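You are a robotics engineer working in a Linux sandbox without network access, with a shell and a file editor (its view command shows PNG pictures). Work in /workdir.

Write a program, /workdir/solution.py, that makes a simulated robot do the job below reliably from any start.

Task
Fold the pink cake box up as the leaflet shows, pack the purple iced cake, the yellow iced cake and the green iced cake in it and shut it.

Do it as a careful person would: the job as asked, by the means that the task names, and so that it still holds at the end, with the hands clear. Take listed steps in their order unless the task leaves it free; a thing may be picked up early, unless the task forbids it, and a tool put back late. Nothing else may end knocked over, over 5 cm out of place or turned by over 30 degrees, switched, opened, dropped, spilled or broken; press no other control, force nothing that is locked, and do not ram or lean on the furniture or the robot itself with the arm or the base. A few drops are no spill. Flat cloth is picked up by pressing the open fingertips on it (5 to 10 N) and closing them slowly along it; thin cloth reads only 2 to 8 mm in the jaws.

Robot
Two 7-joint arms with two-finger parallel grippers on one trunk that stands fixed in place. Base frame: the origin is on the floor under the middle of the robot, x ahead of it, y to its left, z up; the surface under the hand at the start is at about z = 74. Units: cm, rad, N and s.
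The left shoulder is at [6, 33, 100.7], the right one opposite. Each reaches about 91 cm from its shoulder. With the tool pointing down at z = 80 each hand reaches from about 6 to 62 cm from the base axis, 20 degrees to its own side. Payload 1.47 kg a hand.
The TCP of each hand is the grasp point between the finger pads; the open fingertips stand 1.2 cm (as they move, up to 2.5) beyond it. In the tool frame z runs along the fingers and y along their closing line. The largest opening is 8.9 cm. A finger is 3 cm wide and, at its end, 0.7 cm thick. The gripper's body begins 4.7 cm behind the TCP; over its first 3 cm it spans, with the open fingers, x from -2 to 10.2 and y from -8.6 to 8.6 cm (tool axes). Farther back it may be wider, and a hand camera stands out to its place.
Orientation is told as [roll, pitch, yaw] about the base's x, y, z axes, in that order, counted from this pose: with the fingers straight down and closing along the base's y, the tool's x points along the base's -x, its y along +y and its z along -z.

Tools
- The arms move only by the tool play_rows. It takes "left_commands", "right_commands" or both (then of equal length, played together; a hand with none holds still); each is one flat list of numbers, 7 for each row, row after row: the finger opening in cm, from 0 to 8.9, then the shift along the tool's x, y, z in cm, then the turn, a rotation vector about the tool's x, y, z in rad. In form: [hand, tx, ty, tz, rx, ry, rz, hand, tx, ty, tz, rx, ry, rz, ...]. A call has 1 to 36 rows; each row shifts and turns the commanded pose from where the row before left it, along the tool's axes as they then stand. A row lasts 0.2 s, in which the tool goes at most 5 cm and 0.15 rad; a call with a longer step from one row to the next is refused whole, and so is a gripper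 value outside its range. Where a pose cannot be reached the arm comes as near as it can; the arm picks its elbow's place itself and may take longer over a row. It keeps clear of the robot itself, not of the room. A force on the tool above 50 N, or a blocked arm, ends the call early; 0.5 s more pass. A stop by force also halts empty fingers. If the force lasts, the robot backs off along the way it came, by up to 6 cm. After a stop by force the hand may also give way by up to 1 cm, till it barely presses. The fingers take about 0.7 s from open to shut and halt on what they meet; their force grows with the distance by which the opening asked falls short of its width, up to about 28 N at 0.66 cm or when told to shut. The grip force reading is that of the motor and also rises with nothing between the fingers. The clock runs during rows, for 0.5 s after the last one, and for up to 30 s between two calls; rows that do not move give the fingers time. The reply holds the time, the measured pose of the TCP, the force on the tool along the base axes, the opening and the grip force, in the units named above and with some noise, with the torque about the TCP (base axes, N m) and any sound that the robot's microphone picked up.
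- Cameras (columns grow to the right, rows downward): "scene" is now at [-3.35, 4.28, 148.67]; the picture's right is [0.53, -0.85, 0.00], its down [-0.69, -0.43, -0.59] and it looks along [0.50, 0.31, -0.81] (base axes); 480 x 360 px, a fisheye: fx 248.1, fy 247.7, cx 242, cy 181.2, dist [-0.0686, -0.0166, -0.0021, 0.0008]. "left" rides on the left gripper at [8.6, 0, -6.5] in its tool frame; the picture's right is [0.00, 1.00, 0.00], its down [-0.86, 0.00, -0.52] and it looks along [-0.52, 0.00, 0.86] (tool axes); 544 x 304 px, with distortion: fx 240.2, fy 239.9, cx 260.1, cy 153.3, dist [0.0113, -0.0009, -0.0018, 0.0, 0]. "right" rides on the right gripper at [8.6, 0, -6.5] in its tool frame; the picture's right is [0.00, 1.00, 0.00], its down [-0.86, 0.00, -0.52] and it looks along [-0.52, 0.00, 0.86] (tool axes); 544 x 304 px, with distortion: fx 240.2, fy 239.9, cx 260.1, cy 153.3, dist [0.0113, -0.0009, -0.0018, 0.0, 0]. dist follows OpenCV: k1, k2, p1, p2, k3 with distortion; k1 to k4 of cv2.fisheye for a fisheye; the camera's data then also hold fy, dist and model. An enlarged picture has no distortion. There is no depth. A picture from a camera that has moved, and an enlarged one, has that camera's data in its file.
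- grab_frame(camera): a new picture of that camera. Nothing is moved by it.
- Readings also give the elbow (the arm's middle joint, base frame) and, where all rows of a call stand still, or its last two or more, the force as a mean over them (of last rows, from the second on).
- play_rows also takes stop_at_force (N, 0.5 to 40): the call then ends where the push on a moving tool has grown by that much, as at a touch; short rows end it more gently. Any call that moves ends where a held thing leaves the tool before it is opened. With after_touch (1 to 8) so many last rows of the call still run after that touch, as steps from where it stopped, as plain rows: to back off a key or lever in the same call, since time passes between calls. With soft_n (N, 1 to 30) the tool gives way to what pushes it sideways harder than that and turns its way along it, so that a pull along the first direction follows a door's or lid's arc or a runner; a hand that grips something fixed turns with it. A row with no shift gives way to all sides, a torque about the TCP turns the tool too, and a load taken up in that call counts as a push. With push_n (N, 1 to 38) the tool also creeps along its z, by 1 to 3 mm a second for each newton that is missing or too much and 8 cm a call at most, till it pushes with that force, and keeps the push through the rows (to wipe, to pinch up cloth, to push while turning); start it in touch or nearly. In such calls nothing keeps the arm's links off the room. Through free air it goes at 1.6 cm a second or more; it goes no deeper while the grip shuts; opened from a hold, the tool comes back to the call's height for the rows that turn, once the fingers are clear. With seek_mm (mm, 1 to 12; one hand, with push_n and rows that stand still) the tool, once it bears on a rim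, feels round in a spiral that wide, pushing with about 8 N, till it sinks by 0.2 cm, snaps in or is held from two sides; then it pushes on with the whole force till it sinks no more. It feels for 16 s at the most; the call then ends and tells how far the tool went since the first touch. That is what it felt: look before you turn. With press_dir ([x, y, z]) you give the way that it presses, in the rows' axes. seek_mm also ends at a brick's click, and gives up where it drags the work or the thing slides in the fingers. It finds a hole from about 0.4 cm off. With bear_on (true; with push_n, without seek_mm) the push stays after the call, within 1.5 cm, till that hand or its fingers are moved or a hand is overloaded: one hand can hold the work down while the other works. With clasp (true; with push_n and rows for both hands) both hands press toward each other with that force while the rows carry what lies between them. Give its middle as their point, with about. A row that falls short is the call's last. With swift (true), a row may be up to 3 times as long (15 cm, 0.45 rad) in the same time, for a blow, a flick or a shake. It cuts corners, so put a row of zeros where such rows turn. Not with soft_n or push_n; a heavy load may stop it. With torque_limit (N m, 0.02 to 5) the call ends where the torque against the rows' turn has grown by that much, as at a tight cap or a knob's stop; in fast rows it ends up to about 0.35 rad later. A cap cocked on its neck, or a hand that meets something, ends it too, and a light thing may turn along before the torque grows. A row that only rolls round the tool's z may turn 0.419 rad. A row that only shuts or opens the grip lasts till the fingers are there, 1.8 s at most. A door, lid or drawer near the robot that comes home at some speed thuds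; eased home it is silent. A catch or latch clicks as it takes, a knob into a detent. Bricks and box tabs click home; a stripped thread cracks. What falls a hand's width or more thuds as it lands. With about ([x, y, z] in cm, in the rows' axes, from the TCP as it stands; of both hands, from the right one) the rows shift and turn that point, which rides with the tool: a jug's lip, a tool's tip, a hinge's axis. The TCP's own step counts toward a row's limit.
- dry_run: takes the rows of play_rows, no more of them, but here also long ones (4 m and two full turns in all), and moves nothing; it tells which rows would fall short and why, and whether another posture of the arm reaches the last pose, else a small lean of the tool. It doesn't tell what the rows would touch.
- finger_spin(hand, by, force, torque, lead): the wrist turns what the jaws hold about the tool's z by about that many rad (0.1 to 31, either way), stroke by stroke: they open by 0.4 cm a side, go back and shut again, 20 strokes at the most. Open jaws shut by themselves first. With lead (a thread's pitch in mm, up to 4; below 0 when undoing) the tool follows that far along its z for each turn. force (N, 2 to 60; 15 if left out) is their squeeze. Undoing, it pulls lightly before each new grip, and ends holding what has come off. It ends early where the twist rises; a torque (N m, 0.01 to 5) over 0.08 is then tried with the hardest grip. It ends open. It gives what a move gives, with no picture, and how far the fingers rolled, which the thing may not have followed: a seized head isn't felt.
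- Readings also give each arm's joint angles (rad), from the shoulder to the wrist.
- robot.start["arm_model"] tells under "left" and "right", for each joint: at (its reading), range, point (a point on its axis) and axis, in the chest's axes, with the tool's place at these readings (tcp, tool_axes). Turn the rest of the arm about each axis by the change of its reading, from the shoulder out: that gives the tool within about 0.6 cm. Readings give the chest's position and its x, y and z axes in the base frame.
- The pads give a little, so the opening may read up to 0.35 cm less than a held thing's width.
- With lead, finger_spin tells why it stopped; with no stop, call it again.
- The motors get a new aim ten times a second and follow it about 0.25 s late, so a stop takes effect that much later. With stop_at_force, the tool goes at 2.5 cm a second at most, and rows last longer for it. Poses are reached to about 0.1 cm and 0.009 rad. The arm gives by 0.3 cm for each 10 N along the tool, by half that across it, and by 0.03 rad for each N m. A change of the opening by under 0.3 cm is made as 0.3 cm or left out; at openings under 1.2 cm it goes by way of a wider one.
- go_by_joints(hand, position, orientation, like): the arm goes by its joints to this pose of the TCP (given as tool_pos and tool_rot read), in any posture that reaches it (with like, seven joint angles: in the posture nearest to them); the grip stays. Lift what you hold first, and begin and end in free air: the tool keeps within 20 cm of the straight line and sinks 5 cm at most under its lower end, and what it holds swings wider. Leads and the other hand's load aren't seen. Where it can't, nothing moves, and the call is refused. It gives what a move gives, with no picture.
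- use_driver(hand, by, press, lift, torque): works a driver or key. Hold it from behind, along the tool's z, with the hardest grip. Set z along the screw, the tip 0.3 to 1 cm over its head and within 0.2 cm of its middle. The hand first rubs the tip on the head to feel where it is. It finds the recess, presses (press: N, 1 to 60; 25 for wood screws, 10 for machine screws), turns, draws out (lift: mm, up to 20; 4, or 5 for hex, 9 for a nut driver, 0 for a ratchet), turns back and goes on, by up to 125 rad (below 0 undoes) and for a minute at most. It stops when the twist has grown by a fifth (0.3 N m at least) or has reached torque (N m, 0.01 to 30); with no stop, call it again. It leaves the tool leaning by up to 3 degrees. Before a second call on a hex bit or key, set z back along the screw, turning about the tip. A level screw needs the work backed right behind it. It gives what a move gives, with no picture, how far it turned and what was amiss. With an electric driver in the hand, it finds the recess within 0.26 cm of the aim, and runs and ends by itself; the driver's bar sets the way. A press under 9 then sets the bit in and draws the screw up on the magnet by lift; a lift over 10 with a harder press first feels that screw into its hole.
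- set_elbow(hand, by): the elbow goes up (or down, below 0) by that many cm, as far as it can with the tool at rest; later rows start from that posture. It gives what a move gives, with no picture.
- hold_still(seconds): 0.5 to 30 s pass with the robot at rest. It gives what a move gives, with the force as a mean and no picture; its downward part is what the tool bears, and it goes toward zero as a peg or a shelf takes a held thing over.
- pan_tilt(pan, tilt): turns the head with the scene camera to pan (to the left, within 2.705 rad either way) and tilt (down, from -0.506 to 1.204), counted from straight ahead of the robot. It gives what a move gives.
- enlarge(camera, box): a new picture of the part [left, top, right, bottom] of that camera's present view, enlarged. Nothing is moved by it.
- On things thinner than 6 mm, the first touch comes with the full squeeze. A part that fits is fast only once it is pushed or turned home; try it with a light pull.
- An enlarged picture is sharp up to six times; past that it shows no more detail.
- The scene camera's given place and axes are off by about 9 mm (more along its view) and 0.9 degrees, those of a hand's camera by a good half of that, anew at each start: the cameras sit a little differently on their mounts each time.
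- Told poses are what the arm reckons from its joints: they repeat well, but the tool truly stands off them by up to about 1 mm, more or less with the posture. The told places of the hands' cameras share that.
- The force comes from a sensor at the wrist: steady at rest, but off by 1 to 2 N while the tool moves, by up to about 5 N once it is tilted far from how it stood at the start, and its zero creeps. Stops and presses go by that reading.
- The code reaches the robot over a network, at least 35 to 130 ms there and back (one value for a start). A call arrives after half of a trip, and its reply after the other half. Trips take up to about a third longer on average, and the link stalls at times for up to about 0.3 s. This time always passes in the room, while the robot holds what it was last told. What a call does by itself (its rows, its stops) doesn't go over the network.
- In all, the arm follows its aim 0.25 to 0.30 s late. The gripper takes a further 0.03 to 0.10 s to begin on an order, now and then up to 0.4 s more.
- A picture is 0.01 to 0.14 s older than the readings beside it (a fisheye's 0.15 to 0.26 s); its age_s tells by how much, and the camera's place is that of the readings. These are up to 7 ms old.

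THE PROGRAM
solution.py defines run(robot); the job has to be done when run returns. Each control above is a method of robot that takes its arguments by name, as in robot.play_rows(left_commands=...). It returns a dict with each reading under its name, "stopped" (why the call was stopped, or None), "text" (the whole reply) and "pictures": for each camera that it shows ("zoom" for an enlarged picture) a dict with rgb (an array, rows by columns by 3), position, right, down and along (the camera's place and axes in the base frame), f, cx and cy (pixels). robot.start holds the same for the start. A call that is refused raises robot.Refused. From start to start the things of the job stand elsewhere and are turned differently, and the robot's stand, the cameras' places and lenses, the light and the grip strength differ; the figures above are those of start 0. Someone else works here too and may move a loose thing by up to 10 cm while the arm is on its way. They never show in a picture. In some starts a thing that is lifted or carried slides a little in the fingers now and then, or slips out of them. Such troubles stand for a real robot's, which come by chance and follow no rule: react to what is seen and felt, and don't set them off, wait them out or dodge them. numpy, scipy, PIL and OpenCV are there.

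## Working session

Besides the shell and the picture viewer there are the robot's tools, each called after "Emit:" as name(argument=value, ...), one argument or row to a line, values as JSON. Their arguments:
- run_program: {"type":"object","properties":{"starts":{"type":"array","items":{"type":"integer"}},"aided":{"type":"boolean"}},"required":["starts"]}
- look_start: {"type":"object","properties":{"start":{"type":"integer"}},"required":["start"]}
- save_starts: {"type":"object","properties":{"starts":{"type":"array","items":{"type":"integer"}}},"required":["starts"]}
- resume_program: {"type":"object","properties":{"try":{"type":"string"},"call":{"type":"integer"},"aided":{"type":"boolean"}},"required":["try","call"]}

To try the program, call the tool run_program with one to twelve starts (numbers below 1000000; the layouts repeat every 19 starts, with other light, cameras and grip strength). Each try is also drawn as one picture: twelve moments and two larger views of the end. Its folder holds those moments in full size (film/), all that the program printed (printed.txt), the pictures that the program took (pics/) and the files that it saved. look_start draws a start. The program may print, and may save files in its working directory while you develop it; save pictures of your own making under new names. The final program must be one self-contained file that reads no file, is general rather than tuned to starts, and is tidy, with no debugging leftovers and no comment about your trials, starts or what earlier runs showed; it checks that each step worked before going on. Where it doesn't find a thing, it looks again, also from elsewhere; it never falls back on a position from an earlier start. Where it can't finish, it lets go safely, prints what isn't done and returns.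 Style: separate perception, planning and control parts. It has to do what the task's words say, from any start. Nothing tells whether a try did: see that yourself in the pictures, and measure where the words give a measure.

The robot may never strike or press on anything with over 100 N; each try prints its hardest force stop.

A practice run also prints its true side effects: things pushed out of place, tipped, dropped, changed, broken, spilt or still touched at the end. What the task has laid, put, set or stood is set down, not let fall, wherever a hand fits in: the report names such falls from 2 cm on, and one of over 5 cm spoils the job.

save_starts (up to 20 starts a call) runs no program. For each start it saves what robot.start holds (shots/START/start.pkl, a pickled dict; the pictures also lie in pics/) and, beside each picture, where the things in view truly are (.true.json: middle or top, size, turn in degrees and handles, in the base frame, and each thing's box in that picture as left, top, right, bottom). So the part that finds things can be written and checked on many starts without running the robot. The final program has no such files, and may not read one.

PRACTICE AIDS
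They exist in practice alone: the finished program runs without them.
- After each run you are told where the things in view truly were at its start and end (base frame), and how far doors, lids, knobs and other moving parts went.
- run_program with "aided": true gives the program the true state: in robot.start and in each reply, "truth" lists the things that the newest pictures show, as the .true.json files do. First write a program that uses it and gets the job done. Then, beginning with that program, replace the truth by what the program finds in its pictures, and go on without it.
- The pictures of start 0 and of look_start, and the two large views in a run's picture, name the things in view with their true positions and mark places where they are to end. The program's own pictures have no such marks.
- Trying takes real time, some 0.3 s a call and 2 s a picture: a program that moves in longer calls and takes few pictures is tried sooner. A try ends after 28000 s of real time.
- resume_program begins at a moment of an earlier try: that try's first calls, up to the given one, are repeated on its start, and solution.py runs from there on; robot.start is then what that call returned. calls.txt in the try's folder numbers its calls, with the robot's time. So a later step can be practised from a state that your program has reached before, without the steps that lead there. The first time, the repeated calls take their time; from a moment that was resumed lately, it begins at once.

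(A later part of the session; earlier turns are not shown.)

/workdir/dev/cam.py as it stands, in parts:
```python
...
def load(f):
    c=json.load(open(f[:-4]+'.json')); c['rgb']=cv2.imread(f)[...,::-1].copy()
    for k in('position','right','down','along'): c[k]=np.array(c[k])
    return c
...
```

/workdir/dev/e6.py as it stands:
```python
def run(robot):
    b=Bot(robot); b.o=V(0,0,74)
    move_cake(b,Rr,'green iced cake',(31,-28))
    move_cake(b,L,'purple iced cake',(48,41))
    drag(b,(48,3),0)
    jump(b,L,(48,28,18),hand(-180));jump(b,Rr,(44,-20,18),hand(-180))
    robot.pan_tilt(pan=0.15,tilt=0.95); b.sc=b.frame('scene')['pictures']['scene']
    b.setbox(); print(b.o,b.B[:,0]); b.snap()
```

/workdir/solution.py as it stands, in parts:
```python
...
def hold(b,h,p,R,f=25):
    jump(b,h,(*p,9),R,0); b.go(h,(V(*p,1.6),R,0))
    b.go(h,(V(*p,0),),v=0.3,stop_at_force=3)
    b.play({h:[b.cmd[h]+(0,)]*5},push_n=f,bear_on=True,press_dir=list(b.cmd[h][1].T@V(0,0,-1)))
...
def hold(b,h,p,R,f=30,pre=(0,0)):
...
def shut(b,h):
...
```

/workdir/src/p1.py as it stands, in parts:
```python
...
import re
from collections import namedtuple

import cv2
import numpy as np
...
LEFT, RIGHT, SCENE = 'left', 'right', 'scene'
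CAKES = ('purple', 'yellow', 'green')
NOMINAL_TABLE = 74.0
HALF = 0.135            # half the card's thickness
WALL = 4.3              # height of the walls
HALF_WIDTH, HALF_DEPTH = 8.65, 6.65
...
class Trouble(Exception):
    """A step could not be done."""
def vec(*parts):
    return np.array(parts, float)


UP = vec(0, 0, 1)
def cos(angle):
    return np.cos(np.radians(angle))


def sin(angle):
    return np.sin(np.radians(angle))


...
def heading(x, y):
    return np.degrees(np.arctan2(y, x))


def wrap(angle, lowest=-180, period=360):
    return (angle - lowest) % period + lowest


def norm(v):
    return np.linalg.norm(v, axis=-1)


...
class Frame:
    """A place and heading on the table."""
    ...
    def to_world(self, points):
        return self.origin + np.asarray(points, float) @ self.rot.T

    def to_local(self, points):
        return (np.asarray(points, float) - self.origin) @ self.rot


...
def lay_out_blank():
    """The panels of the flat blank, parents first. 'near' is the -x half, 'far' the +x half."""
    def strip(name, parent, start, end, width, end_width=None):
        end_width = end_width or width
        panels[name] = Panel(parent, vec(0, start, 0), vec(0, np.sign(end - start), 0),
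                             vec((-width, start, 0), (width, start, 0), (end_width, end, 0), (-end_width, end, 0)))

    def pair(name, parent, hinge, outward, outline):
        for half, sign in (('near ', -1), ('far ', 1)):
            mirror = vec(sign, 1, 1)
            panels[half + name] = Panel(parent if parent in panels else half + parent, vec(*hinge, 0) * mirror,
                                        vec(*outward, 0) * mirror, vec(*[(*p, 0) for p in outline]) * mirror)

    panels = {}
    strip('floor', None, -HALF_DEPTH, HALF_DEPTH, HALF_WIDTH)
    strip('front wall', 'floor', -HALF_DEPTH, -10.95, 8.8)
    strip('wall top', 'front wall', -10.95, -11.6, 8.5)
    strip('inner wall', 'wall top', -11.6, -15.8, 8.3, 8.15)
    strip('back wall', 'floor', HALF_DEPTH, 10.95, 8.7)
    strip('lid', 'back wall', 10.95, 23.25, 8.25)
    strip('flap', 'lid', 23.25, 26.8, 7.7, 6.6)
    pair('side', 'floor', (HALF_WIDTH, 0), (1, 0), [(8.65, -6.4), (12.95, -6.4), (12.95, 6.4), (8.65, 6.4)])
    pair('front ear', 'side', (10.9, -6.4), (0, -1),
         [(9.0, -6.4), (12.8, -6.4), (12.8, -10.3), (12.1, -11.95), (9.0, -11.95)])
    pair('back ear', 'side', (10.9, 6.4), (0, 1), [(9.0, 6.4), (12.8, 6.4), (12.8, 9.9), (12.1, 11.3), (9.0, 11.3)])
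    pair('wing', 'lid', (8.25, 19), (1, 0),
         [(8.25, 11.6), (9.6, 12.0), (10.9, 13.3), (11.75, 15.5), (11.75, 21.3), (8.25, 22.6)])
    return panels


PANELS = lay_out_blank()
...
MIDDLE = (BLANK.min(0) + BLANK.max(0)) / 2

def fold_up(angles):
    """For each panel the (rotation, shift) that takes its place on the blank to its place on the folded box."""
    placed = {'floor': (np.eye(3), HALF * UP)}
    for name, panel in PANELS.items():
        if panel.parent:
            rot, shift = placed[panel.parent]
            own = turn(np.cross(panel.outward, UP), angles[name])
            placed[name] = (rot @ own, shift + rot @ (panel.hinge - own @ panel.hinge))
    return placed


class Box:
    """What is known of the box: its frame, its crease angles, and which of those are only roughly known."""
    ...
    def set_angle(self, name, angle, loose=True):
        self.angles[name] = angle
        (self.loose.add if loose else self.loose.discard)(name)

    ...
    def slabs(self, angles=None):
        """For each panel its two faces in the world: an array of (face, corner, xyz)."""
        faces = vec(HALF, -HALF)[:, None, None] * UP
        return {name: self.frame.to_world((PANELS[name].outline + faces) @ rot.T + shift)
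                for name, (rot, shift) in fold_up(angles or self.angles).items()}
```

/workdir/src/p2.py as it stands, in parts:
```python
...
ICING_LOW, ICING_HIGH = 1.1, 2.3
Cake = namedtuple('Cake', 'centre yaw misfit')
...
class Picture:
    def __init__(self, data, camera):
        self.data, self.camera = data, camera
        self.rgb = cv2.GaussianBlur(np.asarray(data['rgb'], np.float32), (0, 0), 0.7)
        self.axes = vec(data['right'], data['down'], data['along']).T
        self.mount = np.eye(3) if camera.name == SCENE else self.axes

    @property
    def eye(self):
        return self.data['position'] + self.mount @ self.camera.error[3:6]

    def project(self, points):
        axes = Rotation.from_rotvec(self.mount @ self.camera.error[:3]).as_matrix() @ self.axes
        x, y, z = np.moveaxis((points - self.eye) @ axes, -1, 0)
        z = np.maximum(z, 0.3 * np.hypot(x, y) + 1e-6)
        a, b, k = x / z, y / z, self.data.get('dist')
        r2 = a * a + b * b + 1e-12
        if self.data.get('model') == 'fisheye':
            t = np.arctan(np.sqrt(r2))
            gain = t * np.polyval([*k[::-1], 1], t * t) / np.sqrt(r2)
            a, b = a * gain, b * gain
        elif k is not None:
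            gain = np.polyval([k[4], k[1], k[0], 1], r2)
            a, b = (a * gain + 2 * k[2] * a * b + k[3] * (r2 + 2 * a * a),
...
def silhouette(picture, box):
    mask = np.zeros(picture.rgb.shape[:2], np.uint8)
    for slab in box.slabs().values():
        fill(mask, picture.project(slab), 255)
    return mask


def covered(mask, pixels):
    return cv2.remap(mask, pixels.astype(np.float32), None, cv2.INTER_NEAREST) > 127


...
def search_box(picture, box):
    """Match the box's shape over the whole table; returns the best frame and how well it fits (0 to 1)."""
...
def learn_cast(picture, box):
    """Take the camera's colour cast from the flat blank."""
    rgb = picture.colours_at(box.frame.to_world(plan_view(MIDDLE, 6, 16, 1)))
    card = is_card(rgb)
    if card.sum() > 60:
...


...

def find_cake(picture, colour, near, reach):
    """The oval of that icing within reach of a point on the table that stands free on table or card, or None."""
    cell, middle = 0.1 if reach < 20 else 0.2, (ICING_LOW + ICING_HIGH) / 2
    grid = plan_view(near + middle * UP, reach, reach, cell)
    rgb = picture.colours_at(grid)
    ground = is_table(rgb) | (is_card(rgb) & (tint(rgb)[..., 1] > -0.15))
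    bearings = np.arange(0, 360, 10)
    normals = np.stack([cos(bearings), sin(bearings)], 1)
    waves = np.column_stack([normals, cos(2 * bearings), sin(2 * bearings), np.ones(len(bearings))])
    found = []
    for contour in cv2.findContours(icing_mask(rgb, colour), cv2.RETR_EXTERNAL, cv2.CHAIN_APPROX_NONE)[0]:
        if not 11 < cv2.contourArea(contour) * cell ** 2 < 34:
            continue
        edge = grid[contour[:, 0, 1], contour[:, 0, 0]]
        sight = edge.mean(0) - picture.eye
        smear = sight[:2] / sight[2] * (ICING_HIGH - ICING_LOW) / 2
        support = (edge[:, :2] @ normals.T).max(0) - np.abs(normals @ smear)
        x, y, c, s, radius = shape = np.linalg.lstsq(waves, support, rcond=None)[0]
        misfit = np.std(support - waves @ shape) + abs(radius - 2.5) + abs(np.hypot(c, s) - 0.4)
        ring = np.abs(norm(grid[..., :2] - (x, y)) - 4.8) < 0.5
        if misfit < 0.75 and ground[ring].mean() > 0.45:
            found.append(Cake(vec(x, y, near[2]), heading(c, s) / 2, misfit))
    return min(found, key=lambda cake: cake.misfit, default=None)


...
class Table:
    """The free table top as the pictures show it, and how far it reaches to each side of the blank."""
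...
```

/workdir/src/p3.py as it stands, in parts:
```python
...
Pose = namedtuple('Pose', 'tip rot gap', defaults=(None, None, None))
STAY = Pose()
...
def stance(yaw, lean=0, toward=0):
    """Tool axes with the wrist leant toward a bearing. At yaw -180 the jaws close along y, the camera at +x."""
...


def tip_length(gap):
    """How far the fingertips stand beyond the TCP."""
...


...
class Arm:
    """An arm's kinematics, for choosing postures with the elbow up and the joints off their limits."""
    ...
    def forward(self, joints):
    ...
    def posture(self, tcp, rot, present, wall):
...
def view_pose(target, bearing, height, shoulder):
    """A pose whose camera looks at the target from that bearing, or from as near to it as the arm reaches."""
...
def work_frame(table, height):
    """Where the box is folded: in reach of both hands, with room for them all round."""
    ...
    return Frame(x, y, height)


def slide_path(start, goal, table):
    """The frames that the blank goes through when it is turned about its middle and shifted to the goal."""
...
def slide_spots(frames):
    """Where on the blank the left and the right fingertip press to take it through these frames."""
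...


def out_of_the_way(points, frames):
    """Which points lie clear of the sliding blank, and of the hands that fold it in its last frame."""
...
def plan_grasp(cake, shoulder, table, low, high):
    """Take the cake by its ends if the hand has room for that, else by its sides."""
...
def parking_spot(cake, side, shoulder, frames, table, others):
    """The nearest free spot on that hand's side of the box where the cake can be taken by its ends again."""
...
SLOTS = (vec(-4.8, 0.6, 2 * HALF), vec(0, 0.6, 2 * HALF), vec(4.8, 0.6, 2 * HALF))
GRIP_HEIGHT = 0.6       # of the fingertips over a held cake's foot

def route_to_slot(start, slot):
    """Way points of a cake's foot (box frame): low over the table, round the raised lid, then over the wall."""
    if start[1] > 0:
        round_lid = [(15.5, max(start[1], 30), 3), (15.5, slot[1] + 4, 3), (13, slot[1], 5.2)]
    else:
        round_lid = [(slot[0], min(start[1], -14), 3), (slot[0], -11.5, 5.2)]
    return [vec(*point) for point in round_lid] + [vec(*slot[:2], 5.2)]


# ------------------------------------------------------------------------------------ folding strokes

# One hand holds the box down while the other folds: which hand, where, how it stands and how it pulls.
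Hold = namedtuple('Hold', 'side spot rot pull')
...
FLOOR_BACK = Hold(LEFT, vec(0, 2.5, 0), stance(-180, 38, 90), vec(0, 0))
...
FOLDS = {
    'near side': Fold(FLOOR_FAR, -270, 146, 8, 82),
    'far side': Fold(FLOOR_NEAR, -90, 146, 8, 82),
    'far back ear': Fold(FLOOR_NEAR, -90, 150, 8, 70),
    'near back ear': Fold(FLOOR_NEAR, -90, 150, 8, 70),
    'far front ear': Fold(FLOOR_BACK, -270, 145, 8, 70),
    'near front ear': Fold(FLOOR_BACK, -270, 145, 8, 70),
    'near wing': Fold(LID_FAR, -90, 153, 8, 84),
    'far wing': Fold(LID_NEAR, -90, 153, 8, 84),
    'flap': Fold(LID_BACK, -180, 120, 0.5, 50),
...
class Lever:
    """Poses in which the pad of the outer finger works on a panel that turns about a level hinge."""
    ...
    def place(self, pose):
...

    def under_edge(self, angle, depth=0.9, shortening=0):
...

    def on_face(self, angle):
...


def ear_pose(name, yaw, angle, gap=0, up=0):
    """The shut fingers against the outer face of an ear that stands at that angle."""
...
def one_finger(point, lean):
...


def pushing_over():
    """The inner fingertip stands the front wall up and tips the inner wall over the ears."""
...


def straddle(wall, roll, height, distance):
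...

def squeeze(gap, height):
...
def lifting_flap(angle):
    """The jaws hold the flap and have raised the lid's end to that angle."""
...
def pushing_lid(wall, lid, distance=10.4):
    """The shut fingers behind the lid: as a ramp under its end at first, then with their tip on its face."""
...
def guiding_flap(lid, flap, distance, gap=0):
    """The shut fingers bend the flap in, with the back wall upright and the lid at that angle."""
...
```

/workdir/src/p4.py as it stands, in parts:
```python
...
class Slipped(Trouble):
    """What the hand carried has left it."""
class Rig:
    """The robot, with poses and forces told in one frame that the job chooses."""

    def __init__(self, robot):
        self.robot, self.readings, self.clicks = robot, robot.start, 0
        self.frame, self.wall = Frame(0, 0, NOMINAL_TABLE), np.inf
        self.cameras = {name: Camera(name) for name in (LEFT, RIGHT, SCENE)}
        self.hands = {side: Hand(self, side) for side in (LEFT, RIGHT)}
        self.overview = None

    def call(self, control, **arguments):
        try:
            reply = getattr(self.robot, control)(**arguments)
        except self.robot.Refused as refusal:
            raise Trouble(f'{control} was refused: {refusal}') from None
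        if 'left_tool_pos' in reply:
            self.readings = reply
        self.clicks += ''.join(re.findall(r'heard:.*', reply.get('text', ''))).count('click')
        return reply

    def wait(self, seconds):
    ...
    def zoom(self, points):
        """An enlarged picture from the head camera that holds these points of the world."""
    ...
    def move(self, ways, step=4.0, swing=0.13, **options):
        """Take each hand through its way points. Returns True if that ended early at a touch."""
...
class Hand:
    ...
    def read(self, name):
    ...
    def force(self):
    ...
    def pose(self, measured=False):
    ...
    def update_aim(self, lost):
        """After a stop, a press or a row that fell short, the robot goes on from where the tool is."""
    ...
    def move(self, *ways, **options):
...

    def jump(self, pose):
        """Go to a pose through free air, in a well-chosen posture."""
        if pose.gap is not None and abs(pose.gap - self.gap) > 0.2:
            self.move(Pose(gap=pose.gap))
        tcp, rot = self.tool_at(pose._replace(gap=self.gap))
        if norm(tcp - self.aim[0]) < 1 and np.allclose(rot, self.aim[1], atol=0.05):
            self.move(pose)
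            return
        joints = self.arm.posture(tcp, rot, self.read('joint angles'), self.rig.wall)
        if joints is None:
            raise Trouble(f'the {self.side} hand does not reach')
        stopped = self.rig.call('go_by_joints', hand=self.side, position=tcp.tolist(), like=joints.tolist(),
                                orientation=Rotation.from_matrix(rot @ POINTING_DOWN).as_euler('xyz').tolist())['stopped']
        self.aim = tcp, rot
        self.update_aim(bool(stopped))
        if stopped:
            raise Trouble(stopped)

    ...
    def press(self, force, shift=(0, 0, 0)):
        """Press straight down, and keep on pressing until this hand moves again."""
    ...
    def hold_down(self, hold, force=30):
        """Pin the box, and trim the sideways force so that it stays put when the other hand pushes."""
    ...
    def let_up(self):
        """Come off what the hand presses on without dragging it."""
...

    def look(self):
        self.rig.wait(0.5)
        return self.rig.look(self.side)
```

```bash
cd /workdir; python3 - <<'E'
s=open('/workdir/src/p2.py').read()
s=s.replace('''def find_cake(picture, colour, near, reach):
    """The oval of that icing within reach of a point on the table that stands free on table or card, or None."""''','''def find_cakes(picture, colour, near, reach):
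    """The ovals of that icing within reach of a point on the table that stand free on table or card."""''')
s=s.replace("    return min(found, key=lambda cake: cake.misfit, default=None)\n","    return found\n")
open('/workdir/src/p2.py','w').write(s)
s=open('/workdir/src/p3.py').read()
i=s.index("def route_to_slot"); j=s.index("# ------------------------------------------------------------------------------------ folding")
s=s[:i]+'''def route_to_slot(start, slot):
    """Way points of a cake's foot (box frame): low over the table, round the raised lid, then over the wall.
    The hand has room to turn at the second one."""
    if start[1] > 0:
        lane = np.clip(start[1], 30, 35)
        approach = [(start[0], lane, 3), (15.5, lane, 3), (15.5, slot[1] + 3, 3), (12.5, slot[1], 5.2)]
    else:
        approach = [(start[0], -16, 3), (slot[0], -16, 3), (slot[0], -11.5, 5.2)]
    return vec(*approach, (*slot[:2], 5.2))


'''+s[j:]
open('/workdir/src/p3.py','w').write(s)
s=open('/workdir/src/p4.py').read()
s=s.replace('''    """The robot, with poses and forces told in one frame that the job chooses."""

    def __init__(self, robot):
        self.robot, self.readings, self.clicks = robot, robot.start, 0
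        self.frame, self.wall = Frame(0, 0, NOMINAL_TABLE), np.inf
''','''    """The robot, with poses and forces told in the box's frame."""

    def __init__(self, robot, box):
        self.robot, self.box, self.readings = robot, box, robot.start
        self.clicks, self.wall = 0, np.inf
''')
s=s.replace('''    def call(self, control''','''    @property
    def frame(self):
        return self.box.frame

    def local(self, tip, rot=None, gap=None):
        """A pose that is given in the world."""
        return Pose(self.frame.to_local(tip), None if rot is None else self.frame.rot.T @ rot, gap)

    def call(self, control''')
open('/workdir/src/p4.py','w').write(s)
E
cat > src/p5.py <<'E'


# ======================================================================================================
# The job
# ======================================================================================================

class Job:
    ATTEMPTS = 4

    def __init__(self, robot):
        self.box = Box(Frame(45, 15, NOMINAL_TABLE))
        self.rig = Rig(robot, self.box)
        self.left, self.right = self.rig.hands[LEFT], self.rig.hands[RIGHT]
        self.table = self.goal = self.hold = None
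        self.cakes = {}

    def steps(self):
        def folds(*names):
            return [(f'fold the {name}', self.fold, name) for name in names]

        return [('find the blank and the cakes', self.survey),
                ('slide the blank into place', self.place_blank),
                *folds('near side', 'far side', 'far back ear', 'near back ear', 'far front ear', 'near front ear'),
                ('raise the front wall', self.raise_front_wall),
                ('roll the inner wall over the ears', self.roll_inner_wall),
                *folds('near wing', 'far wing', 'flap'),
                ('raise the back wall', self.raise_back_wall),
                *[(f'pack the {colour} cake', self.pack, colour) for colour in CAKES],
                ('shut the lid', self.shut_lid)]

    def run(self):
        steps = self.steps()
        while steps and self.persist(*steps[0]):
            steps.pop(0)
        print('Not done: ' + ', '.join(step[0] for step in steps) if steps else 'The box is folded, packed and shut.')

    def persist(self, title, action, *arguments):
        for _ in range(self.ATTEMPTS):
            try:
                action(*arguments)
                return True
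            except Trouble as trouble:
                print(f'Could not {title}: {trouble}')
                self.stand_clear()
        return False

    # -------------------------------------------------------------------------------- hands at rest

    def other(self, hand):
        return self.left if hand is self.right else self.right

    def rest(self, hand):
        x, y, z = self.box.frame.to_world(MIDDLE)
        y = min(y + 25, self.rig.wall - 12) if hand is self.left else y - 33
        hand.jump(self.rig.local(vec(np.clip(x - 3, 36, 46), y, z + 18), stance(-180)))

    def pin(self, hold):
        """Have the box held down in that way; returns the free hand."""
        holder = self.rig.hands[hold.side]
        if self.hold is not hold:
            self.unpin()
            self.rest(self.other(holder))
            self.locate(self.other(holder))
            self.hold = hold
            holder.hold_down(hold)
        return self.other(holder)

    def unpin(self):
        if self.hold:
            holder = self.rig.hands[self.hold.side]
            self.rest(self.other(holder))
            self.hold = None
            holder.let_up()

    def stand_clear(self):
        """After trouble: let go of everything and draw both hands back."""
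        first = self.other(self.rig.hands[self.hold.side]) if self.hold else self.left
        self.hold = None
        for hand in (first, self.other(first)):
            with suppress(Trouble):
                hand.withdraw()

    # ------------------------------------------------------------------------------------- looking

    def close_up(self):
        return self.rig.zoom(np.concatenate([slab[0] for slab in self.box.slabs().values()]))

    def locate(self, *hands):
        """Bring the box's frame up to date, from the head camera and these hands' cameras."""
        def fits(reaches):
            share, length = fit_box(self.box, pictures, reaches=reaches)
            return share > 0.65 and length > 25

        pictures, known = [hand.look() for hand in hands] + [self.close_up()], self.box.frame
        if not fits((1.2, 0.5, 0.3)):
            self.box.frame, _ = search_box(self.rig.look(SCENE), self.box)
            pictures[-1] = self.close_up()
            if not fits((2.5, 1.2, 0.5, 0.3)):
                self.box.frame = known
                raise Trouble('the box is not where it was, and is not to be seen')
        return pictures

    def measure(self, name, pictures, lowest, highest):
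        angle = measure_crease(self.box, pictures, name, lowest, highest)
        self.box.set_angle(name, angle)
        return angle

    def views(self, hand, *spots):
        """A picture for each (shift in y from the blank's middle, bearing of the camera)."""
        pictures = []
        for shift, bearing in spots:
            target = self.box.frame.to_world(MIDDLE) + (0, shift, 0)
            hand.jump(self.rig.local(*view_pose(target, bearing, 25, hand.arm.shoulder)))
            pictures.append(hand.look())
        return pictures

    def calibrate(self, pictures):
        for picture in pictures:
            learn_cast(picture, self.box)
        share, length = fit_box(self.box, pictures, True, (3.5, 2, 1, 0.5, 0.3))
        if share < 0.75 or length < 150:
            raise Trouble('the pictures of the blank do not agree')

    def see_cake(self, colour, pictures, near, reach):
        """Note where the cake is; ovals that lie in front of the box's panels are print."""
        found = []
        for picture in pictures:
            for cake in find_cakes(picture, colour, near, reach):
                pixel = picture.project(cake.centre + ICING_HIGH * UP)[None, None]
                if self.in_tray(cake) or not covered(silhouette(picture, self.box), pixel).any():
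                    found.append(cake)
        if found:
            self.cakes[colour] = min(found, key=lambda cake: cake.misfit)
        return bool(found)

    def in_tray(self, cake):
        return bool(np.all(np.abs(self.box.frame.to_local(cake.centre)[:2]) < (HALF_WIDTH - 1.5, HALF_DEPTH - 1.5)))

    def search_cake(self, colour, pictures=()):
        """Look for a cake all over the table: with the head camera first, then with the hands' cameras."""
        middle = self.box.frame.to_world(MIDDLE)
        if self.see_cake(colour, [*pictures, self.rig.look(SCENE)], middle, 48):
            return
        for hand, shift in ((self.left, 25), (self.right, -25), (self.left, 12), (self.right, -10)):
            target = vec(middle[0], min(middle[1] + shift, self.rig.wall - 14), middle[2])
            hand.jump(self.rig.local(*view_pose(target, 0, 29, hand.arm.shoulder)))
            pictures = [hand.look(), self.rig.look(SCENE)]
            self.rest(hand)
            if self.see_cake(colour, pictures, middle, 48):
                return
        raise Trouble(f'the {colour} cake is not to be seen')

    # ------------------------------------------------------------------------------- getting ready

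    def find_blank(self):
        for pan in (0.25, 0.7, -0.2):
            self.rig.call('pan_tilt', pan=pan, tilt=0.95)
            self.rig.wait(0.5)
            picture = self.rig.look(SCENE)
            self.box.frame, score = search_box(picture, self.box)
            if score > 0.55:
                fit_box(self.box, [picture], reaches=(2, 1))
                return
            self.right.jump(self.rig.local(vec(40, -35, NOMINAL_TABLE + 28), stance(-180)))
        raise Trouble('the blank is not to be seen')

    def survey(self):
        """Find the blank, feel the table's height, calibrate the cameras on the blank and map the table."""
        self.find_blank()
        self.rest(self.right)
        self.left.jump(self.rig.local(self.box.frame.to_world(MIDDLE + 14 * UP), stance(-180), 0))
        self.left.touch(Pose(MIDDLE + 2.5 * UP), 5)
        touched = self.box.frame.to_world(self.left.pose(measured=True).tip)
        self.box.frame.origin[2] = touched[2] - 2 * HALF
        self.left.shift(0, 0, 14)
        pictures = self.views(self.left, (0, 0), (0, -90), (16, -90)) + [self.rig.look(SCENE)]
        pictures += self.views(self.left, (-3, 90))
        self.calibrate(pictures + [self.close_up()])
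        if np.any(np.abs(self.box.frame.to_local(touched) - MIDDLE) > (7.5, 19, 1)):
            raise Trouble('the blank has moved')
        self.map_table(pictures)
        self.rest(self.left)
        pictures += self.views(self.right, (-8, 0), (-6, -90)) + [self.rig.look(SCENE)]
        self.rest(self.right)
        pictures += [self.rig.look(SCENE), self.close_up()]
        self.calibrate(pictures)
        for colour in CAKES:
            self.search_cake(colour, pictures)
        self.map_table(pictures)
        self.goal = work_frame(self.table, self.box.frame.origin[2])

    def map_table(self, pictures):
        for colour in CAKES:
            self.see_cake(colour, pictures, self.box.frame.to_world(MIDDLE), 48)
        self.table = Table(pictures, self.box, self.cakes.values())
        self.rig.wall = self.table.left + 1

    def place_blank(self):
        """Move the cakes out of the way, and slide the blank stroke by stroke to where it is folded."""
        for _ in range(8):
            self.rest(self.left)
            self.rest(self.right)
            self.locate(self.left, self.right)
            frames = slide_path(self.box.frame, self.goal, self.table)
            pictures = [self.rig.look(SCENE)]
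            for colour in CAKES:
                self.see_cake(colour, pictures, self.box.frame.to_world(MIDDLE), 48)
            in_the_way = [colour for colour in CAKES if not out_of_the_way(self.cakes[colour].centre, frames)]
            if in_the_way:
                for colour in in_the_way:
                    self.park(colour, frames)
            elif norm(self.box.frame.origin - self.goal.origin) > 1.2 or abs(wrap(self.box.frame.yaw)) > 3:
                strokes = np.ceil(abs(wrap(self.box.frame.yaw)) / 66 + 1e-6)
                self.slide(frames[:int(np.ceil(len(frames) / strokes))])
            else:
                pictures = self.views(self.left, (0, -90), (0, 90))
                self.rest(self.left)
                pictures += self.views(self.right, (-5, 180), (-5, 0))
                self.rest(self.right)
                return self.calibrate(pictures + [self.close_up()])
        raise Trouble('the blank does not get there')

    def slide(self, frames):
        """Press on the blank with a fingertip of each hand and take it through these frames."""
        spots, ways = slide_spots(frames), {}
        for side, hand in self.rig.hands.items():
            spot = frames[0].to_world(spots[side])
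            rot = stance(-180, 16, heading(*(hand.arm.shoulder - spot)[:2]))
            hand.jump(self.rig.local(spot + 12 * UP, rot, 0))
        self.locate(self.left, self.right)
        if norm(self.box.frame.origin - frames[0].origin) > 1.5:
            return
        for side, hand in self.rig.hands.items():
            hand.touch(Pose(spots[side] + 1.5 * UP), 1.8)
            height = hand.pose().tip[2] - 0.3
            ways[hand] = [self.rig.local(frame.to_world(spots[side] + height * UP)) for frame in frames]
        self.rig.move(ways)
        self.rig.move({hand: [Pose(poses[-1].tip + 12 * UP)] for hand, poses in ways.items()})
        self.box.frame = frames[-1]

    # ---------------------------------------------------------------------------------------- cakes

    def hand_for(self, colour):
        middle = self.box.frame.to_world(MIDDLE)
        return self.left if self.cakes[colour].centre[1] > middle[1] else self.right

    def grasp_for(self, colour, hand):
        low = [cake.centre for other, cake in self.cakes.items() if other != colour]
        corners = np.concatenate([slab[0] for slab in self.box.slabs().values()])
        high = corners[corners[:, 2] > self.box.frame.origin[2] + 6]
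        return plan_grasp(self.cakes[colour], hand.arm.shoulder, self.table, low, high)

    def take(self, colour):
        """Look at the cake from just above it, grip it gently and lift it; returns the hand and its grasp."""
        for _ in range(5):
            expected, hand = self.cakes[colour], self.hand_for(colour)
            grasp = self.grasp_for(colour, hand)
            hand.jump(self.rig.local(expected.centre + 9 * UP, stance(grasp.yaw), grasp.open))
            if not self.see_cake(colour, [hand.look()], expected.centre, 15):
                self.rest(hand)
                self.search_cake(colour)
                continue
            foot, twist = self.cakes[colour].centre, wrap(self.cakes[colour].yaw - expected.yaw, -90, 180)
            if norm(foot - expected.centre) > 1.5 or abs(twist) > 20:
                continue
            hand.move(self.rig.local(foot + 3.5 * UP, stance(grasp.yaw + twist)), STAY)
            if hand.move(self.rig.local(foot + GRIP_HEIGHT * UP), step=0.5, stop_at_force=4):
                raise Trouble('a finger came down on something')
            hand.move(Pose(gap=grasp.shut), STAY, STAY, STAY)
            hand.carry(Pose(hand.pose().tip + 3 * UP))
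            self.check_held(colour, hand)
            return hand, grasp
        raise Trouble(f'the {colour} cake does not keep still')

    def check_held(self, colour, hand):
        foot = self.box.frame.to_world(hand.pose().tip) - GRIP_HEIGHT * UP
        if icing_share(hand.look(), colour, foot) < 0.4:
            raise Slipped(f'the {colour} cake is not in the hand')

    def set_down(self, colour, hand, grasp):
        """Lower the cake onto what is under it, let go, and see that it stands there."""
        self.check_held(colour, hand)
        x, y, _ = hand.pose().tip
        in_tray = abs(x) < HALF_WIDTH and abs(y) < HALF_DEPTH
        foot = vec(x, y, 2 * HALF * in_tray)
        hand.carry(Pose(foot + (GRIP_HEIGHT + 0.05) * UP), step=1.2)
        hand.move(Pose(gap=grasp.shut + 1.6), STAY, STAY, Pose(foot + 9 * UP))
        self.cakes[colour] = Cake(self.box.frame.to_world(vec(x, y, 0)), self.box.frame.yaw + 90, 0)
        if icing_share(hand.look(), colour, self.box.frame.to_world(foot)) < 0.4:
            raise Slipped(f'the {colour} cake is not where it was put')

    def park(self, colour, frames):
        hand, grasp = self.take(colour)
        others = [cake.centre for other, cake in self.cakes.items() if other != colour]
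        spot = parking_spot(self.cakes[colour], hand.side, hand.arm.shoulder, frames, self.table, others)
        spot = spot + (3 + GRIP_HEIGHT) * UP
        hand.carry(self.rig.local(spot))
        hand.jump(self.rig.local(spot, stance(-180 if grasp.lengthwise else -270)))
        self.set_down(colour, hand, grasp)
        self.cakes[colour] = self.cakes[colour]._replace(yaw=90)

    def pack(self, colour):
        for hand in (self.left, self.right):
            self.rest(hand)
        self.locate(self.right)
        self.search_cake(colour)
        if not self.grasp_for(colour, self.hand_for(colour)).lengthwise:
            self.park(colour, [self.box.frame])
        hand, grasp = self.take(colour)
        route = route_to_slot(self.box.frame.to_local(self.cakes[colour].centre), SLOTS[CAKES.index(colour)])
        ways = [Pose(point + GRIP_HEIGHT * UP) for point in route]
        hand.carry(*ways[:2])
        hand.jump(ways[1]._replace(rot=stance(-180)))
        hand.carry(*ways[2:])
        self.set_down(colour, hand, grasp)
        hand.move(*[Pose(point * (1, 1, 0) + 12 * UP) for point in route[:0:-1]])

    # -------------------------------------------------------------------------------------- folding

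    def fold(self, name):
        """Fold a side, ear, wing or the flap; bend it further if it springs back too far."""
        fold, is_ear = FOLDS[name], name.endswith('ear')
        hand, bend = self.pin(fold.hold), fold.bend
        for _ in range(2):
            (self.sweep_ear if is_ear else self.bend_over)(hand, name, fold._replace(bend=bend))
            self.box.set_angle(name, 0.58 * bend)
            angle = self.check_fold(hand, name)
            if angle >= fold.least:
                return
            bend += 6
        raise Trouble(f'it stands at {angle:.0f} degrees')

    def check_fold(self, hand, name):
        ears = [ear for ear, panel in PANELS.items() if panel.parent == name]
        for ear in ears:
            self.box.set_angle(ear, -30)
        pictures = self.locate(hand)
        angle = self.measure(name, pictures, -60 if name.endswith('ear') else 0, 120)
        for ear in ears:
            self.measure(ear, pictures, -60, 30)
            angle = self.measure(name, pictures, angle - 10, angle + 10)
        return angle

    def prise(self, hand, lever, start, push, stages, back):
        """Raise a panel that lies flat or nearly, by the pad's friction on its edge, and let it sink back."""
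        length, rise = lever.length, lever.length * sin(start)
        edge = length * cos(start) - 0.18 * rise
        idle = hand.touch(lever.at(length + 0.7, 0.7), 1.3, force=2)
        ground = lever.place(hand.pose(measured=True))[1] - 0.05
        hand.move(lever.at(length + 0.7, ground), lever.at(edge - 0.6, ground), step=0.4)
        lever.hinge = lever.hinge + lever.outward * np.clip(lever.place(hand.pose(True))[0] + 0.15 - edge, -0.3, 0.3)
        radius, angle = length + lever.place(hand.pose())[0] - edge, start

        def on_arc(r, a):
            return lever.at(r * cos(a) - 0.18 * rise, ground + r * sin(a) - rise + 0.02 * np.clip(a - start, 0, 12))

        for stage in (stage for stage in stages if stage > start):
            felt = (hand.force() - idle) @ (lever.outward * cos(angle) + UP * sin(angle))
            if felt < 2:
                raise Trouble('the edge slipped off the pad')
            radius -= np.clip((push - felt) / 16, -0.4, 0.4)
            hand.move(*[on_arc(radius, a) for a in np.linspace(angle, stage, 4)])
            angle = stage
        sinking = [on_arc(radius + (length - 0.1 - radius) * t ** 3, angle + (max(back, start) - angle) * t)
                   for t in np.linspace(0.1, 1, 10)]
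        hand.move(*sinking, lever.at(length + 0.7, max(length * sin(back) - rise, ground + 0.15)),
                  lever.at(length + 0.7, ground + 0.15), step=0.6)

    def reach_for(self, hand, lever, name):
        """Bring the hand over a panel's edge and look; returns the angle at which the panel stands."""
        hand.jump(lever.at(lever.length + 0.7, 10))
        pictures = self.locate(hand)
        if name not in self.box.loose:
            self.box.set_angle(name, 0)
            return 0
        return self.measure(name, pictures, 0, 120)

    def bend_over(self, hand, name, fold):
        lever = Lever(name, fold.yaw)
        length, start = lever.length, self.reach_for(hand, lever, name)
        if start < 22:
            self.prise(hand, lever, start, 9 if name == 'flap' else 11, (6, 16, 30, 45, 60), 30)
        else:
            hand.move(lever.at(length + 0.7, 0.5))
        aim = fold.bend + 4
        hand.move(*[lever.under_edge(a) for a in range(20, 81, 10)],
                  *[lever.on_face(a) for a in np.linspace(90, aim, 8)], step=0.8)
        for _ in range(5):
            out, up = lever.place(hand.pose(measured=True))
            lacking = fold.bend - wrap(heading(out, up - HALF), -90) - 0.5
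            if lacking < 1.5 or norm(hand.force()) > 25:
                break
            aim += min(8, 1.3 * lacking)
            hand.move(lever.on_face(aim), step=0.3)
        self.rig.wait(fold.dwell)
        sprung = 0.6 * fold.bend
        hand.move(*[lever.on_face(a) for a in np.linspace(aim, sprung, 7)],
                  *[lever.at(length * cos(sprung) + 0.4, up) for up in (length + 0.3, 10)], step=0.8)

    def sweep_ear(self, hand, name, fold):
        def at(angle, gap=0, up=0):
            return ear_pose(name, fold.yaw, angle, gap, up)

        hand.jump(at(-42, 0.6, 9))
        self.locate(hand)
        hand.move(at(-42, 0.6))
        hand.move(*[at(a) for a in np.linspace(-42, fold.bend, 14)], step=1.2)
        self.rig.wait(fold.dwell)
        hand.move(*[at(a) for a in np.linspace(fold.bend, 80, 6)], at(80, up=9), step=1.5)

    def raise_front_wall(self):
        """Stand the front wall up with the inner wall on top of it; it springs back half way."""
        hand, lever = self.pin(FLOOR_BACK), Lever('front wall', -180, 9.15)
        start = self.reach_for(hand, lever, 'front wall')
        if start < 6:
            self.prise(hand, lever, start, 8.5, (4, 12, 22), 2)
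        else:
            hand.move(lever.at(lever.length + 0.7, 0.5))
        ways = [lever.under_edge(a, np.interp(a, (40, 61), (0.3, 1)), np.interp(a, (30, 50), (0.55, 0)))
                for a in range(2, 81, 6)] + [lever.on_face(86), lever.on_face(92)]
        hand.move(*ways, STAY, STAY, step=0.8)
        hand.move(*ways[:7:-1], lever.at(6.9, 6.5), lever.at(6.9, 12), step=1)
        self.box.set_angle('front wall', 43)
        angle = self.measure('front wall', self.locate(hand), 0, 100)
        if angle < 30:
            raise Trouble(f'it stands at {angle:.0f} degrees')

    def roll_inner_wall(self):
        """Tip the inner wall over the ears, straddle the wall and squeeze until the tabs click into the floor."""
        hand, clicks = self.pin(FLOOR_BACK), self.rig.clicks
        hand.jump(one_finger(vec(-11, 12), 55))
        self.locate(hand)
        hand.move(one_finger(vec(-11, 5.2), 58))
        pushes = pushing_over()
        hand.move(*pushes[:4], step=0.6)
        for way in pushes[4:] + [straddle(89, 130, 2.55, 2.9), straddle(89, 145, 2.46, 2.8)]:
            hand.move(way, step=0.4, swing=0.06)
            if norm(hand.force()) > 20:
                raise Trouble('the wall jams')
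        for way in (squeeze(2.8, 1.3), squeeze(2.2, 1.3), squeeze(1.6, 1.7), squeeze(0.9, 1.9)._replace(gap=0),
                    squeeze(0.9, 1.2)._replace(gap=0)):
            hand.move(way, STAY, STAY, step=0.4)
        hand.move(squeeze(3, 1.3), STAY, squeeze(3, 10), step=1)
        if self.rig.clicks - clicks < 2:
            raise Trouble('the tabs did not click home')
        for name, angle in TRAY.items():
            self.box.set_angle(name, angle, loose=False)

    def raise_back_wall(self):
        """With the tray held by its front wall, lift the lid by its flap and push the back wall upright."""
        self.unpin()
        left, right = self.left, self.right
        right.jump(Pose(vec(0, -6.33, 12), stance(-180), 3))
        left.jump(Pose(vec(0, 24, 12), stance(-180), 3.6))
        self.locate(left, right)
        right.move(Pose(vec(0, -6.33, 12)), Pose(vec(0, -6.33, 2)), Pose(gap=0.9), Pose(gap=0), STAY, STAY)
        left.move(Pose(vec(0, 24, 12)), Pose(vec(0, 24, 1.6)))
        left.move(Pose(vec(0, 23.25, 1.6), gap=0), STAY, STAY, STAY, step=0.3)
        lifted = [lifting_flap(angle) for angle in range(0, 49, 6)]
        left.move(*lifted, *lifted[:1:-1], step=1.5)
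        tip = left.pose().tip
        left.move(Pose(tip + (0, 0.4, 0), gap=3.6), STAY, Pose(tip + (0, 0.5, 5)))
        left.move(Pose(vec(0, 26.5, 11), stance(-180, 15, 90), 0), Pose(vec(0, 26.5, 2.5), stance(-180, 20, 90)),
                  Pose(vec(0, 24, 0.9), stance(-180, 28, 90)))
        pushes = [pushing_lid(wall, wall / 8) for wall in range(10, 91, 5)]
        left.move(*pushes, pushing_lid(90, 15), pushing_lid(90, 20), step=1.2)
        self.rig.wait(8)
        left.move(*pushes[:6:-1], Pose(vec(0, 22, 13), stance(-180, 30, 90)), Pose(vec(0, 26, 20), stance(-180)), step=1.2)
        right.move(Pose(gap=3), STAY, Pose(vec(0, -6.33, 12)))
        self.box.set_angle('back wall', 46)
        self.box.set_angle('lid', 6)
        angle = self.measure('back wall', self.locate(right), 0, 100)
        if angle < 30:
            raise Trouble(f'it stands at {angle:.0f} degrees')

    def shut_lid(self):
        """Swing the lid over, bend its flap in behind the inner wall and press the lid home."""
        left, right = self.left, self.right
        self.rest(left)
        right.jump(Pose(vec(0, -8, 12), stance(-180)))
        self.locate(right)
        wall_top = vec(0, -6.15, WALL + 2 * HALF + 0.57)
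        right.jump(Pose(wall_top + (0, -2, 8), stance(-180, 62, -90), 0))
        right.touch(Pose(wall_top + 0.6 * UP), 1.5)
        right.press(8, -0.3 * UP)
        left.move(Pose(vec(0, 26, 18), gap=0), Pose(vec(0, 23, 13), stance(-180, 30, 90)), pushing_lid(38, 5),
                  *[pushing_lid(wall, wall / 8) for wall in range(45, 91, 5)],
                  *[pushing_lid(90, lid, np.interp(lid, (15, 60), (10.4, 6.7))) for lid in range(15, 61, 5)], step=1.5)
        tip = right.pose().tip
        right.move(Pose(tip + (0, 0, 0.6)), Pose(tip + (0, -0.5, 1.1)), Pose(tip + (0, -3.5, 1.1)), step=0.4)
        right.update_aim(True)
        right.move(guiding_flap(60, 60, 2.4, 1.2), step=1)
        right.move(*[guiding_flap(60, *at) for at in ((62, 2.9), (80, 2.7), (95, 2.5), (108, 2.4))], step=0.6)
        stages = np.linspace((60, 108, 2.4), (77, 112, 1.3), 8)
        self.rig.move({left: [pushing_lid(90, lid, 6.7) for lid, _, _ in stages],
                       right: [guiding_flap(*stage) for stage in stages]})
        tip = right.pose().tip
        right.move(Pose(tip + (0, -3, 1)), Pose(tip + (0, -6, 6)), step=1.5)
        for lid in (81, 85, 89, 92):
            left.move(pushing_lid(90, lid, 6.7), step=0.4)
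            if norm(left.force()) > 14:
                raise Trouble('the lid jams')
        self.rig.wait(3)
        left.shift(0, 3, 8, step=1)
        self.rest(left)
        right.jump(Pose(vec(0, -14, 16), stance(-180)))
        self.rig.wait(3)
        for name, angle in SHUT.items():
            self.box.set_angle(name, angle)
        angle = self.measure('lid', self.locate(right), 30, 100)
        if angle < 84:
            raise Trouble(f'it stands at {angle:.0f} degrees')
        self.rest(right)


def run(robot):
    Job(robot).run()
E
python3 - <<'E'
s=open('/workdir/src/p1.py').read()
s=s.replace("from collections import namedtuple\n","from collections import namedtuple\nfrom contextlib import suppress\n")
s=s.replace('''

def fold_up(angles):''','''TRAY = {'near side': 90, 'far side': 90, 'near front ear': 90, 'far front ear': 90,
        'front wall': 89, 'wall top': 81, 'inner wall': 98}
SHUT = {'back wall': 88, 'lid': 92, 'flap': 87}


def fold_up(angles):''')
open('/workdir/src/p1.py','w').write(s)
s=open('/workdir/src/p4.py').read()
s=s.replace('''    def jump(self, pose):''','''    def carry(self, *ways, step=2.5):
        self.carrying = True
        try:
            self.move(*ways, step=step)
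        finally:
            self.carrying = False

    def jump(self, pose):''')
s=s.replace('''    def look(self):
        self.rig.wait''','''    def withdraw(self):
        """Let go, and back out along the fingers."""
        if self.read('gripper_force') > 1 and self.read('grip_width') > 0.2:
            self.move(Pose(gap=min(8.9, self.read('grip_width') + 2)), STAY, STAY)
        if self.pose().tip[2] < 12:
            self.let_up()

    def look(self):
        self.rig.wait''')
open('/workdir/src/p4.py','w').write(s)
E
cat > src/dbg.py <<'E'


# ---- DEBUG (not part of the final program)
import pickle, base64, zlib, time, traceback, sys
np.set_printoptions(precision=2, suppress=True, linewidth=200)
TN={'near side':'left side','far side':'right side','near front ear':'left front ear','far front ear':'right front ear','near back ear':'left back ear','far back ear':'right back ear','near wing':'left lid wing','far wing':'right lid wing','flap':'lid flap'}
AB={'right side':'RS','left side':'LS','right front ear':'RFE','left front ear':'LFE','right back ear':'RBE','left back ear':'LBE','front wall':'FW','wall top':'WT','inner wall':'IW','back wall':'BW','lid':'LID','left lid wing':'LW','right lid wing':'RW','lid flap':'FL'}
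G={'n':0,'truth':{},'job':None,'fit':None,'log':[]}
def T(): return f"[{G['n']} {G['job'].rig.readings['time']:.0f}s]"
def angs(): return ' '.join(f"{v}={G['truth'][k]['now']:.0f}" for k,v in AB.items() if k in G['truth'] and abs(G['truth'][k]['now'])>0.5)
def boxerr(f):
    t=G['truth'].get('pink cake box')
    return f"at {f.origin} {f.yaw:.1f}"+(f" err {f.origin[:2]-t['centre'][:2]} {wrap(f.yaw-t['yaw']):.1f}" if t else '')
_call=Rig.call
def call(self,control,**a):
    G['n']+=1; r=_call(self,control,**a)
    for t in r.get('truth') or []: G['truth'][t['name'].replace('pink cake box ','')]=t
    for ln in r.get('text','').split('\n'):
        if 'heard' in ln: print('   ',T(),ln)
    if r.get('stopped') and 'as much as was asked' not in r['stopped']: print('    STOP',T(),r['stopped'])
    for h in (LEFT,RIGHT):
        if h+'_contact_force' in r and norm(r[h+'_contact_force'])>40: print('    FORCE',T(),h,r[h+'_contact_force'])
    if control=='go_by_joints':
        e=np.abs(np.array(r[a['hand']+'_joint angles'])-a['like']).max()
        if e>0.25: print('    posture',T(),np.array(a['like']),r[a['hand']+'_joint angles'])
    return r
Rig.call=call
_ua=Hand.update_aim
def ua(self,lost):
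    a=self.aim; _ua(self,lost)
    if not lost and self.aim is not a: print('    SHORT',T(),self.side,self.aim[0]-a[0],round(Rotation.from_matrix(a[1].T@self.aim[1]).magnitude(),3),self.read('joint angles'))
Hand.update_aim=ua
def record(kind,box,pictures,**k):
    if KEEP: G['log'].append(dict(kind=kind,n=G['n'],frame=(*box.frame.origin,box.frame.yaw),angles=dict(box.angles),loose=set(box.loose),truth=dict(G['truth']),
        pics=[(p.camera.name,p.camera.cast.copy(),p.camera.error.copy(),{**p.data,'rgb':cv2.imencode('.png',np.asarray(p.data['rgb']))[1]}) for p in pictures],**k))
_fit=fit_box
def fit_box(box,pictures,calibrate=False,reaches=(1.2,0.5,0.3)):
    record('fit',box,pictures,calibrate=calibrate,reaches=reaches)
    r=_fit(box,pictures,calibrate,reaches); print('    fit',T(),''.join(p.camera.name[0] for p in pictures),f'{r[0]:.2f}/{r[1]}',boxerr(box.frame))
    if calibrate: print('      ',*[f"{c.name[0]} {np.degrees(c.error[:3])} {c.error[3:]} {c.cast}" for c in G['job'].rig.cameras.values()])
    return r
_mc=measure_crease
def measure_crease(box,pictures,name,lo,hi):
    record('crease',box,pictures,name=name,lo=lo,hi=hi)
    a=_mc(box,pictures,name,lo,hi); t=G['truth'].get(TN.get(name,name)); print('    crease',name,a,'true',t and t['now']); return a
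measure_crease=measure_crease
_sc=Job.see_cake
def sc(self,colour,pictures,near,reach):
    record('cake',self.box,pictures if reach<20 or colour=='purple' else [],colour=colour,near=near,reach=reach)
    r=_sc(self,colour,pictures,near,reach); c=self.cakes.get(colour); t=G['truth'].get(colour+' iced cake')
    if not r or reach<20 or (t and norm(c.centre[:2]-t['centre'][:2])>1): print('    cake',T(),colour,len(pictures),*((c.centre[:2],round(c.yaw),round(c.misfit,2)) if r else ('NONE',)),*(('err',c.centre[:2]-t['centre'][:2],round(wrap(c.yaw-t['yaw'],-90,180)),t['tilt']) if r and t else (t and t['centre'],)))
    return r
Job.see_cake=sc
_is=icing_share
def icing_share(picture,colour,point):
    record('share',G['job'].box,[picture],colour=colour,point=point)
    r=_is(picture,colour,point); t=G['truth'].get(colour+' iced cake'); print('    share',T(),colour,round(r,2),*((t['centre']-point,t['yaw'],t['tilt']) if t else ()),[G['job'].rig.readings[h+'_gripper_force'] for h in (LEFT,RIGHT)]); return r
_mt=Job.map_table
def mt(self,pictures):
    record('table',self.box,pictures); _mt(self,pictures); t=self.table; print('    table',vec(t.front,t.far,t.right,t.left))
Job.map_table=mt
_hd=Hand.hold_down
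def hd(self,*a,**k): _hd(self,*a,**k); print('    hold',T(),self.force(),self.strain)
Hand.hold_down=hd
_touch=Hand.touch
def touch(self,*a,**k):
    r=_touch(self,*a,**k)
    if VERBOSE: print('    touch',T(),self.side[0],self.pose(True).tip,self.force()-r)
    return r
Hand.touch=touch
def state(job):
    r=job.rig
    return base64.b64encode(zlib.compress(pickle.dumps(dict(n=G['n'],start={k:START[k] for k in('arm_model','chest position','chest axes')},frame=(*job.box.frame.origin,job.box.frame.yaw),angles=job.box.angles,loose=job.box.loose,
        cams={k:vars(c) for k,c in r.cameras.items()},wall=r.wall,hands={k:(h.aim,h.gap,h.strain) for k,h in r.hands.items()},readings={k:v for k,v in r.readings.items() if k not in('pictures','truth','arm_model')},
        cakes={k:tuple(c) for k,c in job.cakes.items()},goal=job.goal and tuple(job.goal.origin),hold=[k for k,v in globals().items() if v is job.hold and v is not None],
        table=job.table and {**vars(job.table),'grid':job.table.grid[::4,::4].astype('f4'),'room':job.table.room[::4,::4].round(1).astype('f2')},overview=r.overview and {**r.overview.data,'rgb':None})))).decode()
def restore(robot,s):
    s=pickle.loads(zlib.decompress(base64.b64decode(s))); robot.start={**s['readings'],**s['start']}; job=Job(robot); r=job.rig; G['n']=s['n']
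    job.box.frame=Frame(*s['frame']); job.box.angles=s['angles']; job.box.loose=s['loose']; r.wall=s['wall']
    for k,c in s['cams'].items(): vars(r.cameras[k]).update(c)
    for k,h in s['hands'].items(): r.hands[k].aim,r.hands[k].gap,r.hands[k].strain=h
    job.cakes={k:Cake(*c) for k,c in s['cakes'].items()}; job.goal=s['goal'] and Frame(*s['goal']); job.hold=globals()[s['hold'][0]] if s['hold'] else None
    if s['table']:
        job.table=Table.__new__(Table); vars(job.table).update(s['table'])
        for k in('grid','room'): setattr(job.table,k,getattr(job.table,k).astype(float).repeat(4,0).repeat(4,1))
    if s['overview']: r.overview=Picture({**s['overview'],'rgb':np.zeros((360,480,3),'u1')},r.cameras[SCENE])
    return job
def run(robot):
    global START
    job=restore(robot,STATE) if STATE else Job(robot); START=robot.start; G['job']=job; t0=time.time()
    steps=job.steps(); persist=job.persist; Job.ATTEMPTS=TRIES
    def p(title,*a):
        i=[s[0] for s in steps].index(title); open(f'state{i}.txt','w').write(state(job))
        print(f'STEP {i}',T(),title,f'real {time.time()-t0:.0f} cpu {time.process_time():.0f}'); r=persist(title,*a); print('   =',angs()); return r
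    job.persist=p; job.steps=lambda: steps[FIRST:LAST]
    try: (EXTRA(job) if EXTRA else job.run())
    except Exception: traceback.print_exc(file=sys.stdout)
    print('END',T(),f'real {time.time()-t0:.0f}')
    if KEEP: pickle.dump(G['log'],open('log.pkl','wb'))
STATE=None; FIRST=0; LAST=None; KEEP=True; VERBOSE=True; TRIES=Job.ATTEMPTS; EXTRA=None
E
cat > src/mk.sh <<'E'
#!/bin/bash
# mk.sh            -> final ; mk.sh dbg 'PYCODE' ; mk.sh resume RUN STEP 'PYCODE'
cd /workdir/src; cat p1.py p2.py p3.py p4.py p5.py > ../solution.py
if [ "$1" = dbg ]; then cat dbg.py >> ../solution.py; echo "$2" >> ../solution.py; fi
if [ "$1" = resume ]; then cat dbg.py >> ../solution.py; f=$(find ../runs/$2* -name state$3.txt); echo "STATE='$(cat $f)'; FIRST=$3" >> ../solution.py; echo "$4" >> ../solution.py; ls -d ../runs/$2*; grep "^STEP $3 " ../runs/$2*/printed.txt; fi
python3 -m pyflakes ../solution.py 2>/dev/null | head; python3 -c "exec(open('/workdir/solution.py').read())"; wc -l ../solution.py
E
chmod +x src/mk.sh; src/mk.sh dbg 'LAST=2; TRIES=2'
cat > /tmp/t2.py <<'E'
import pickle,json,time
exec(open('/workdir/solution.py').read())
s=pickle.load(open('/workdir/shots/15/start.pkl','rb'))
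for side in (LEFT,RIGHT):
    a=Arm(s,side); q=np.array(s[side+'_joint angles']); print(a.forward(q)[0],s[side+'_tool_pos'])
    for b in (0,-90,90,180):
        p=view_pose(vec(60.9,19.4-6*(side==RIGHT),74),b,25,a.shoulder); t=time.time(); j=a.posture(p.tip-tip_length(8.9)*p.rot[:,2],p.rot,q,51); print(side,b,p.tip,p.rot[:,2],j,round(time.time()-t,2))
E
python3 /tmp/t2.py
```

```text
1619 ../solution.py
[31.15 34.22 98.67] [31.11, 34.27, 98.67]
left 0 [67.35 19.4  91.19] [ 0.01  0.   -1.  ] [ 0.22  0.58 -0.    1.37 -0.    1.19  0.22] 0.14
left -90 [60.9  12.95 91.19] [ 0.   -0.01 -1.  ] [ 0.35  0.42 -0.    1.61  0.01  1.11 -1.23] 0.27
left 90 [60.9  25.85 91.19] [-0.    0.01 -1.  ] [ 0.13  0.31 -0.    1.76 -0.01  1.07  1.71] 0.28
left 180 [54.45 19.4  91.19] [-0.01 -0.   -1.  ] [ 0.27  0.16 -0.    1.98  0.    1.02 -2.87] 0.28
[ 46.12  -3.96 103.04] [46.11, -4.0, 103.06]
right 0 [60.55  9.11 89.31] [ 0.33  0.21 -0.92] [ 0.67  0.53  0.    1.65 -0.07  0.57  0.87] 0.19
right -90 [58.94  5.16 91.79] [ 0.09  0.05 -0.99] [ 0.63  0.58  0.    1.38 -0.01  1.09  2.25] 0.35
right 90 [55.95 14.23 89.77] [ 0.24  0.27 -0.93] [ 0.75  0.53  0.    1.61  0.07  0.63 -1.03] 0.09
right 180 [52.71 12.06 91.75] [ 0.05  0.06 -1.  ] [ 0.77  0.58  0.    1.36  0.01  1.12 -2.41] 0.11
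```

```bash
cd /workdir; wc -l src/*
```

```text
  100 src/dbg.py
    6 src/mk.sh
  159 src/p1.py
  328 src/p2.py
  318 src/p3.py
  196 src/p4.py
  517 src/p5.py
 1624 total
```

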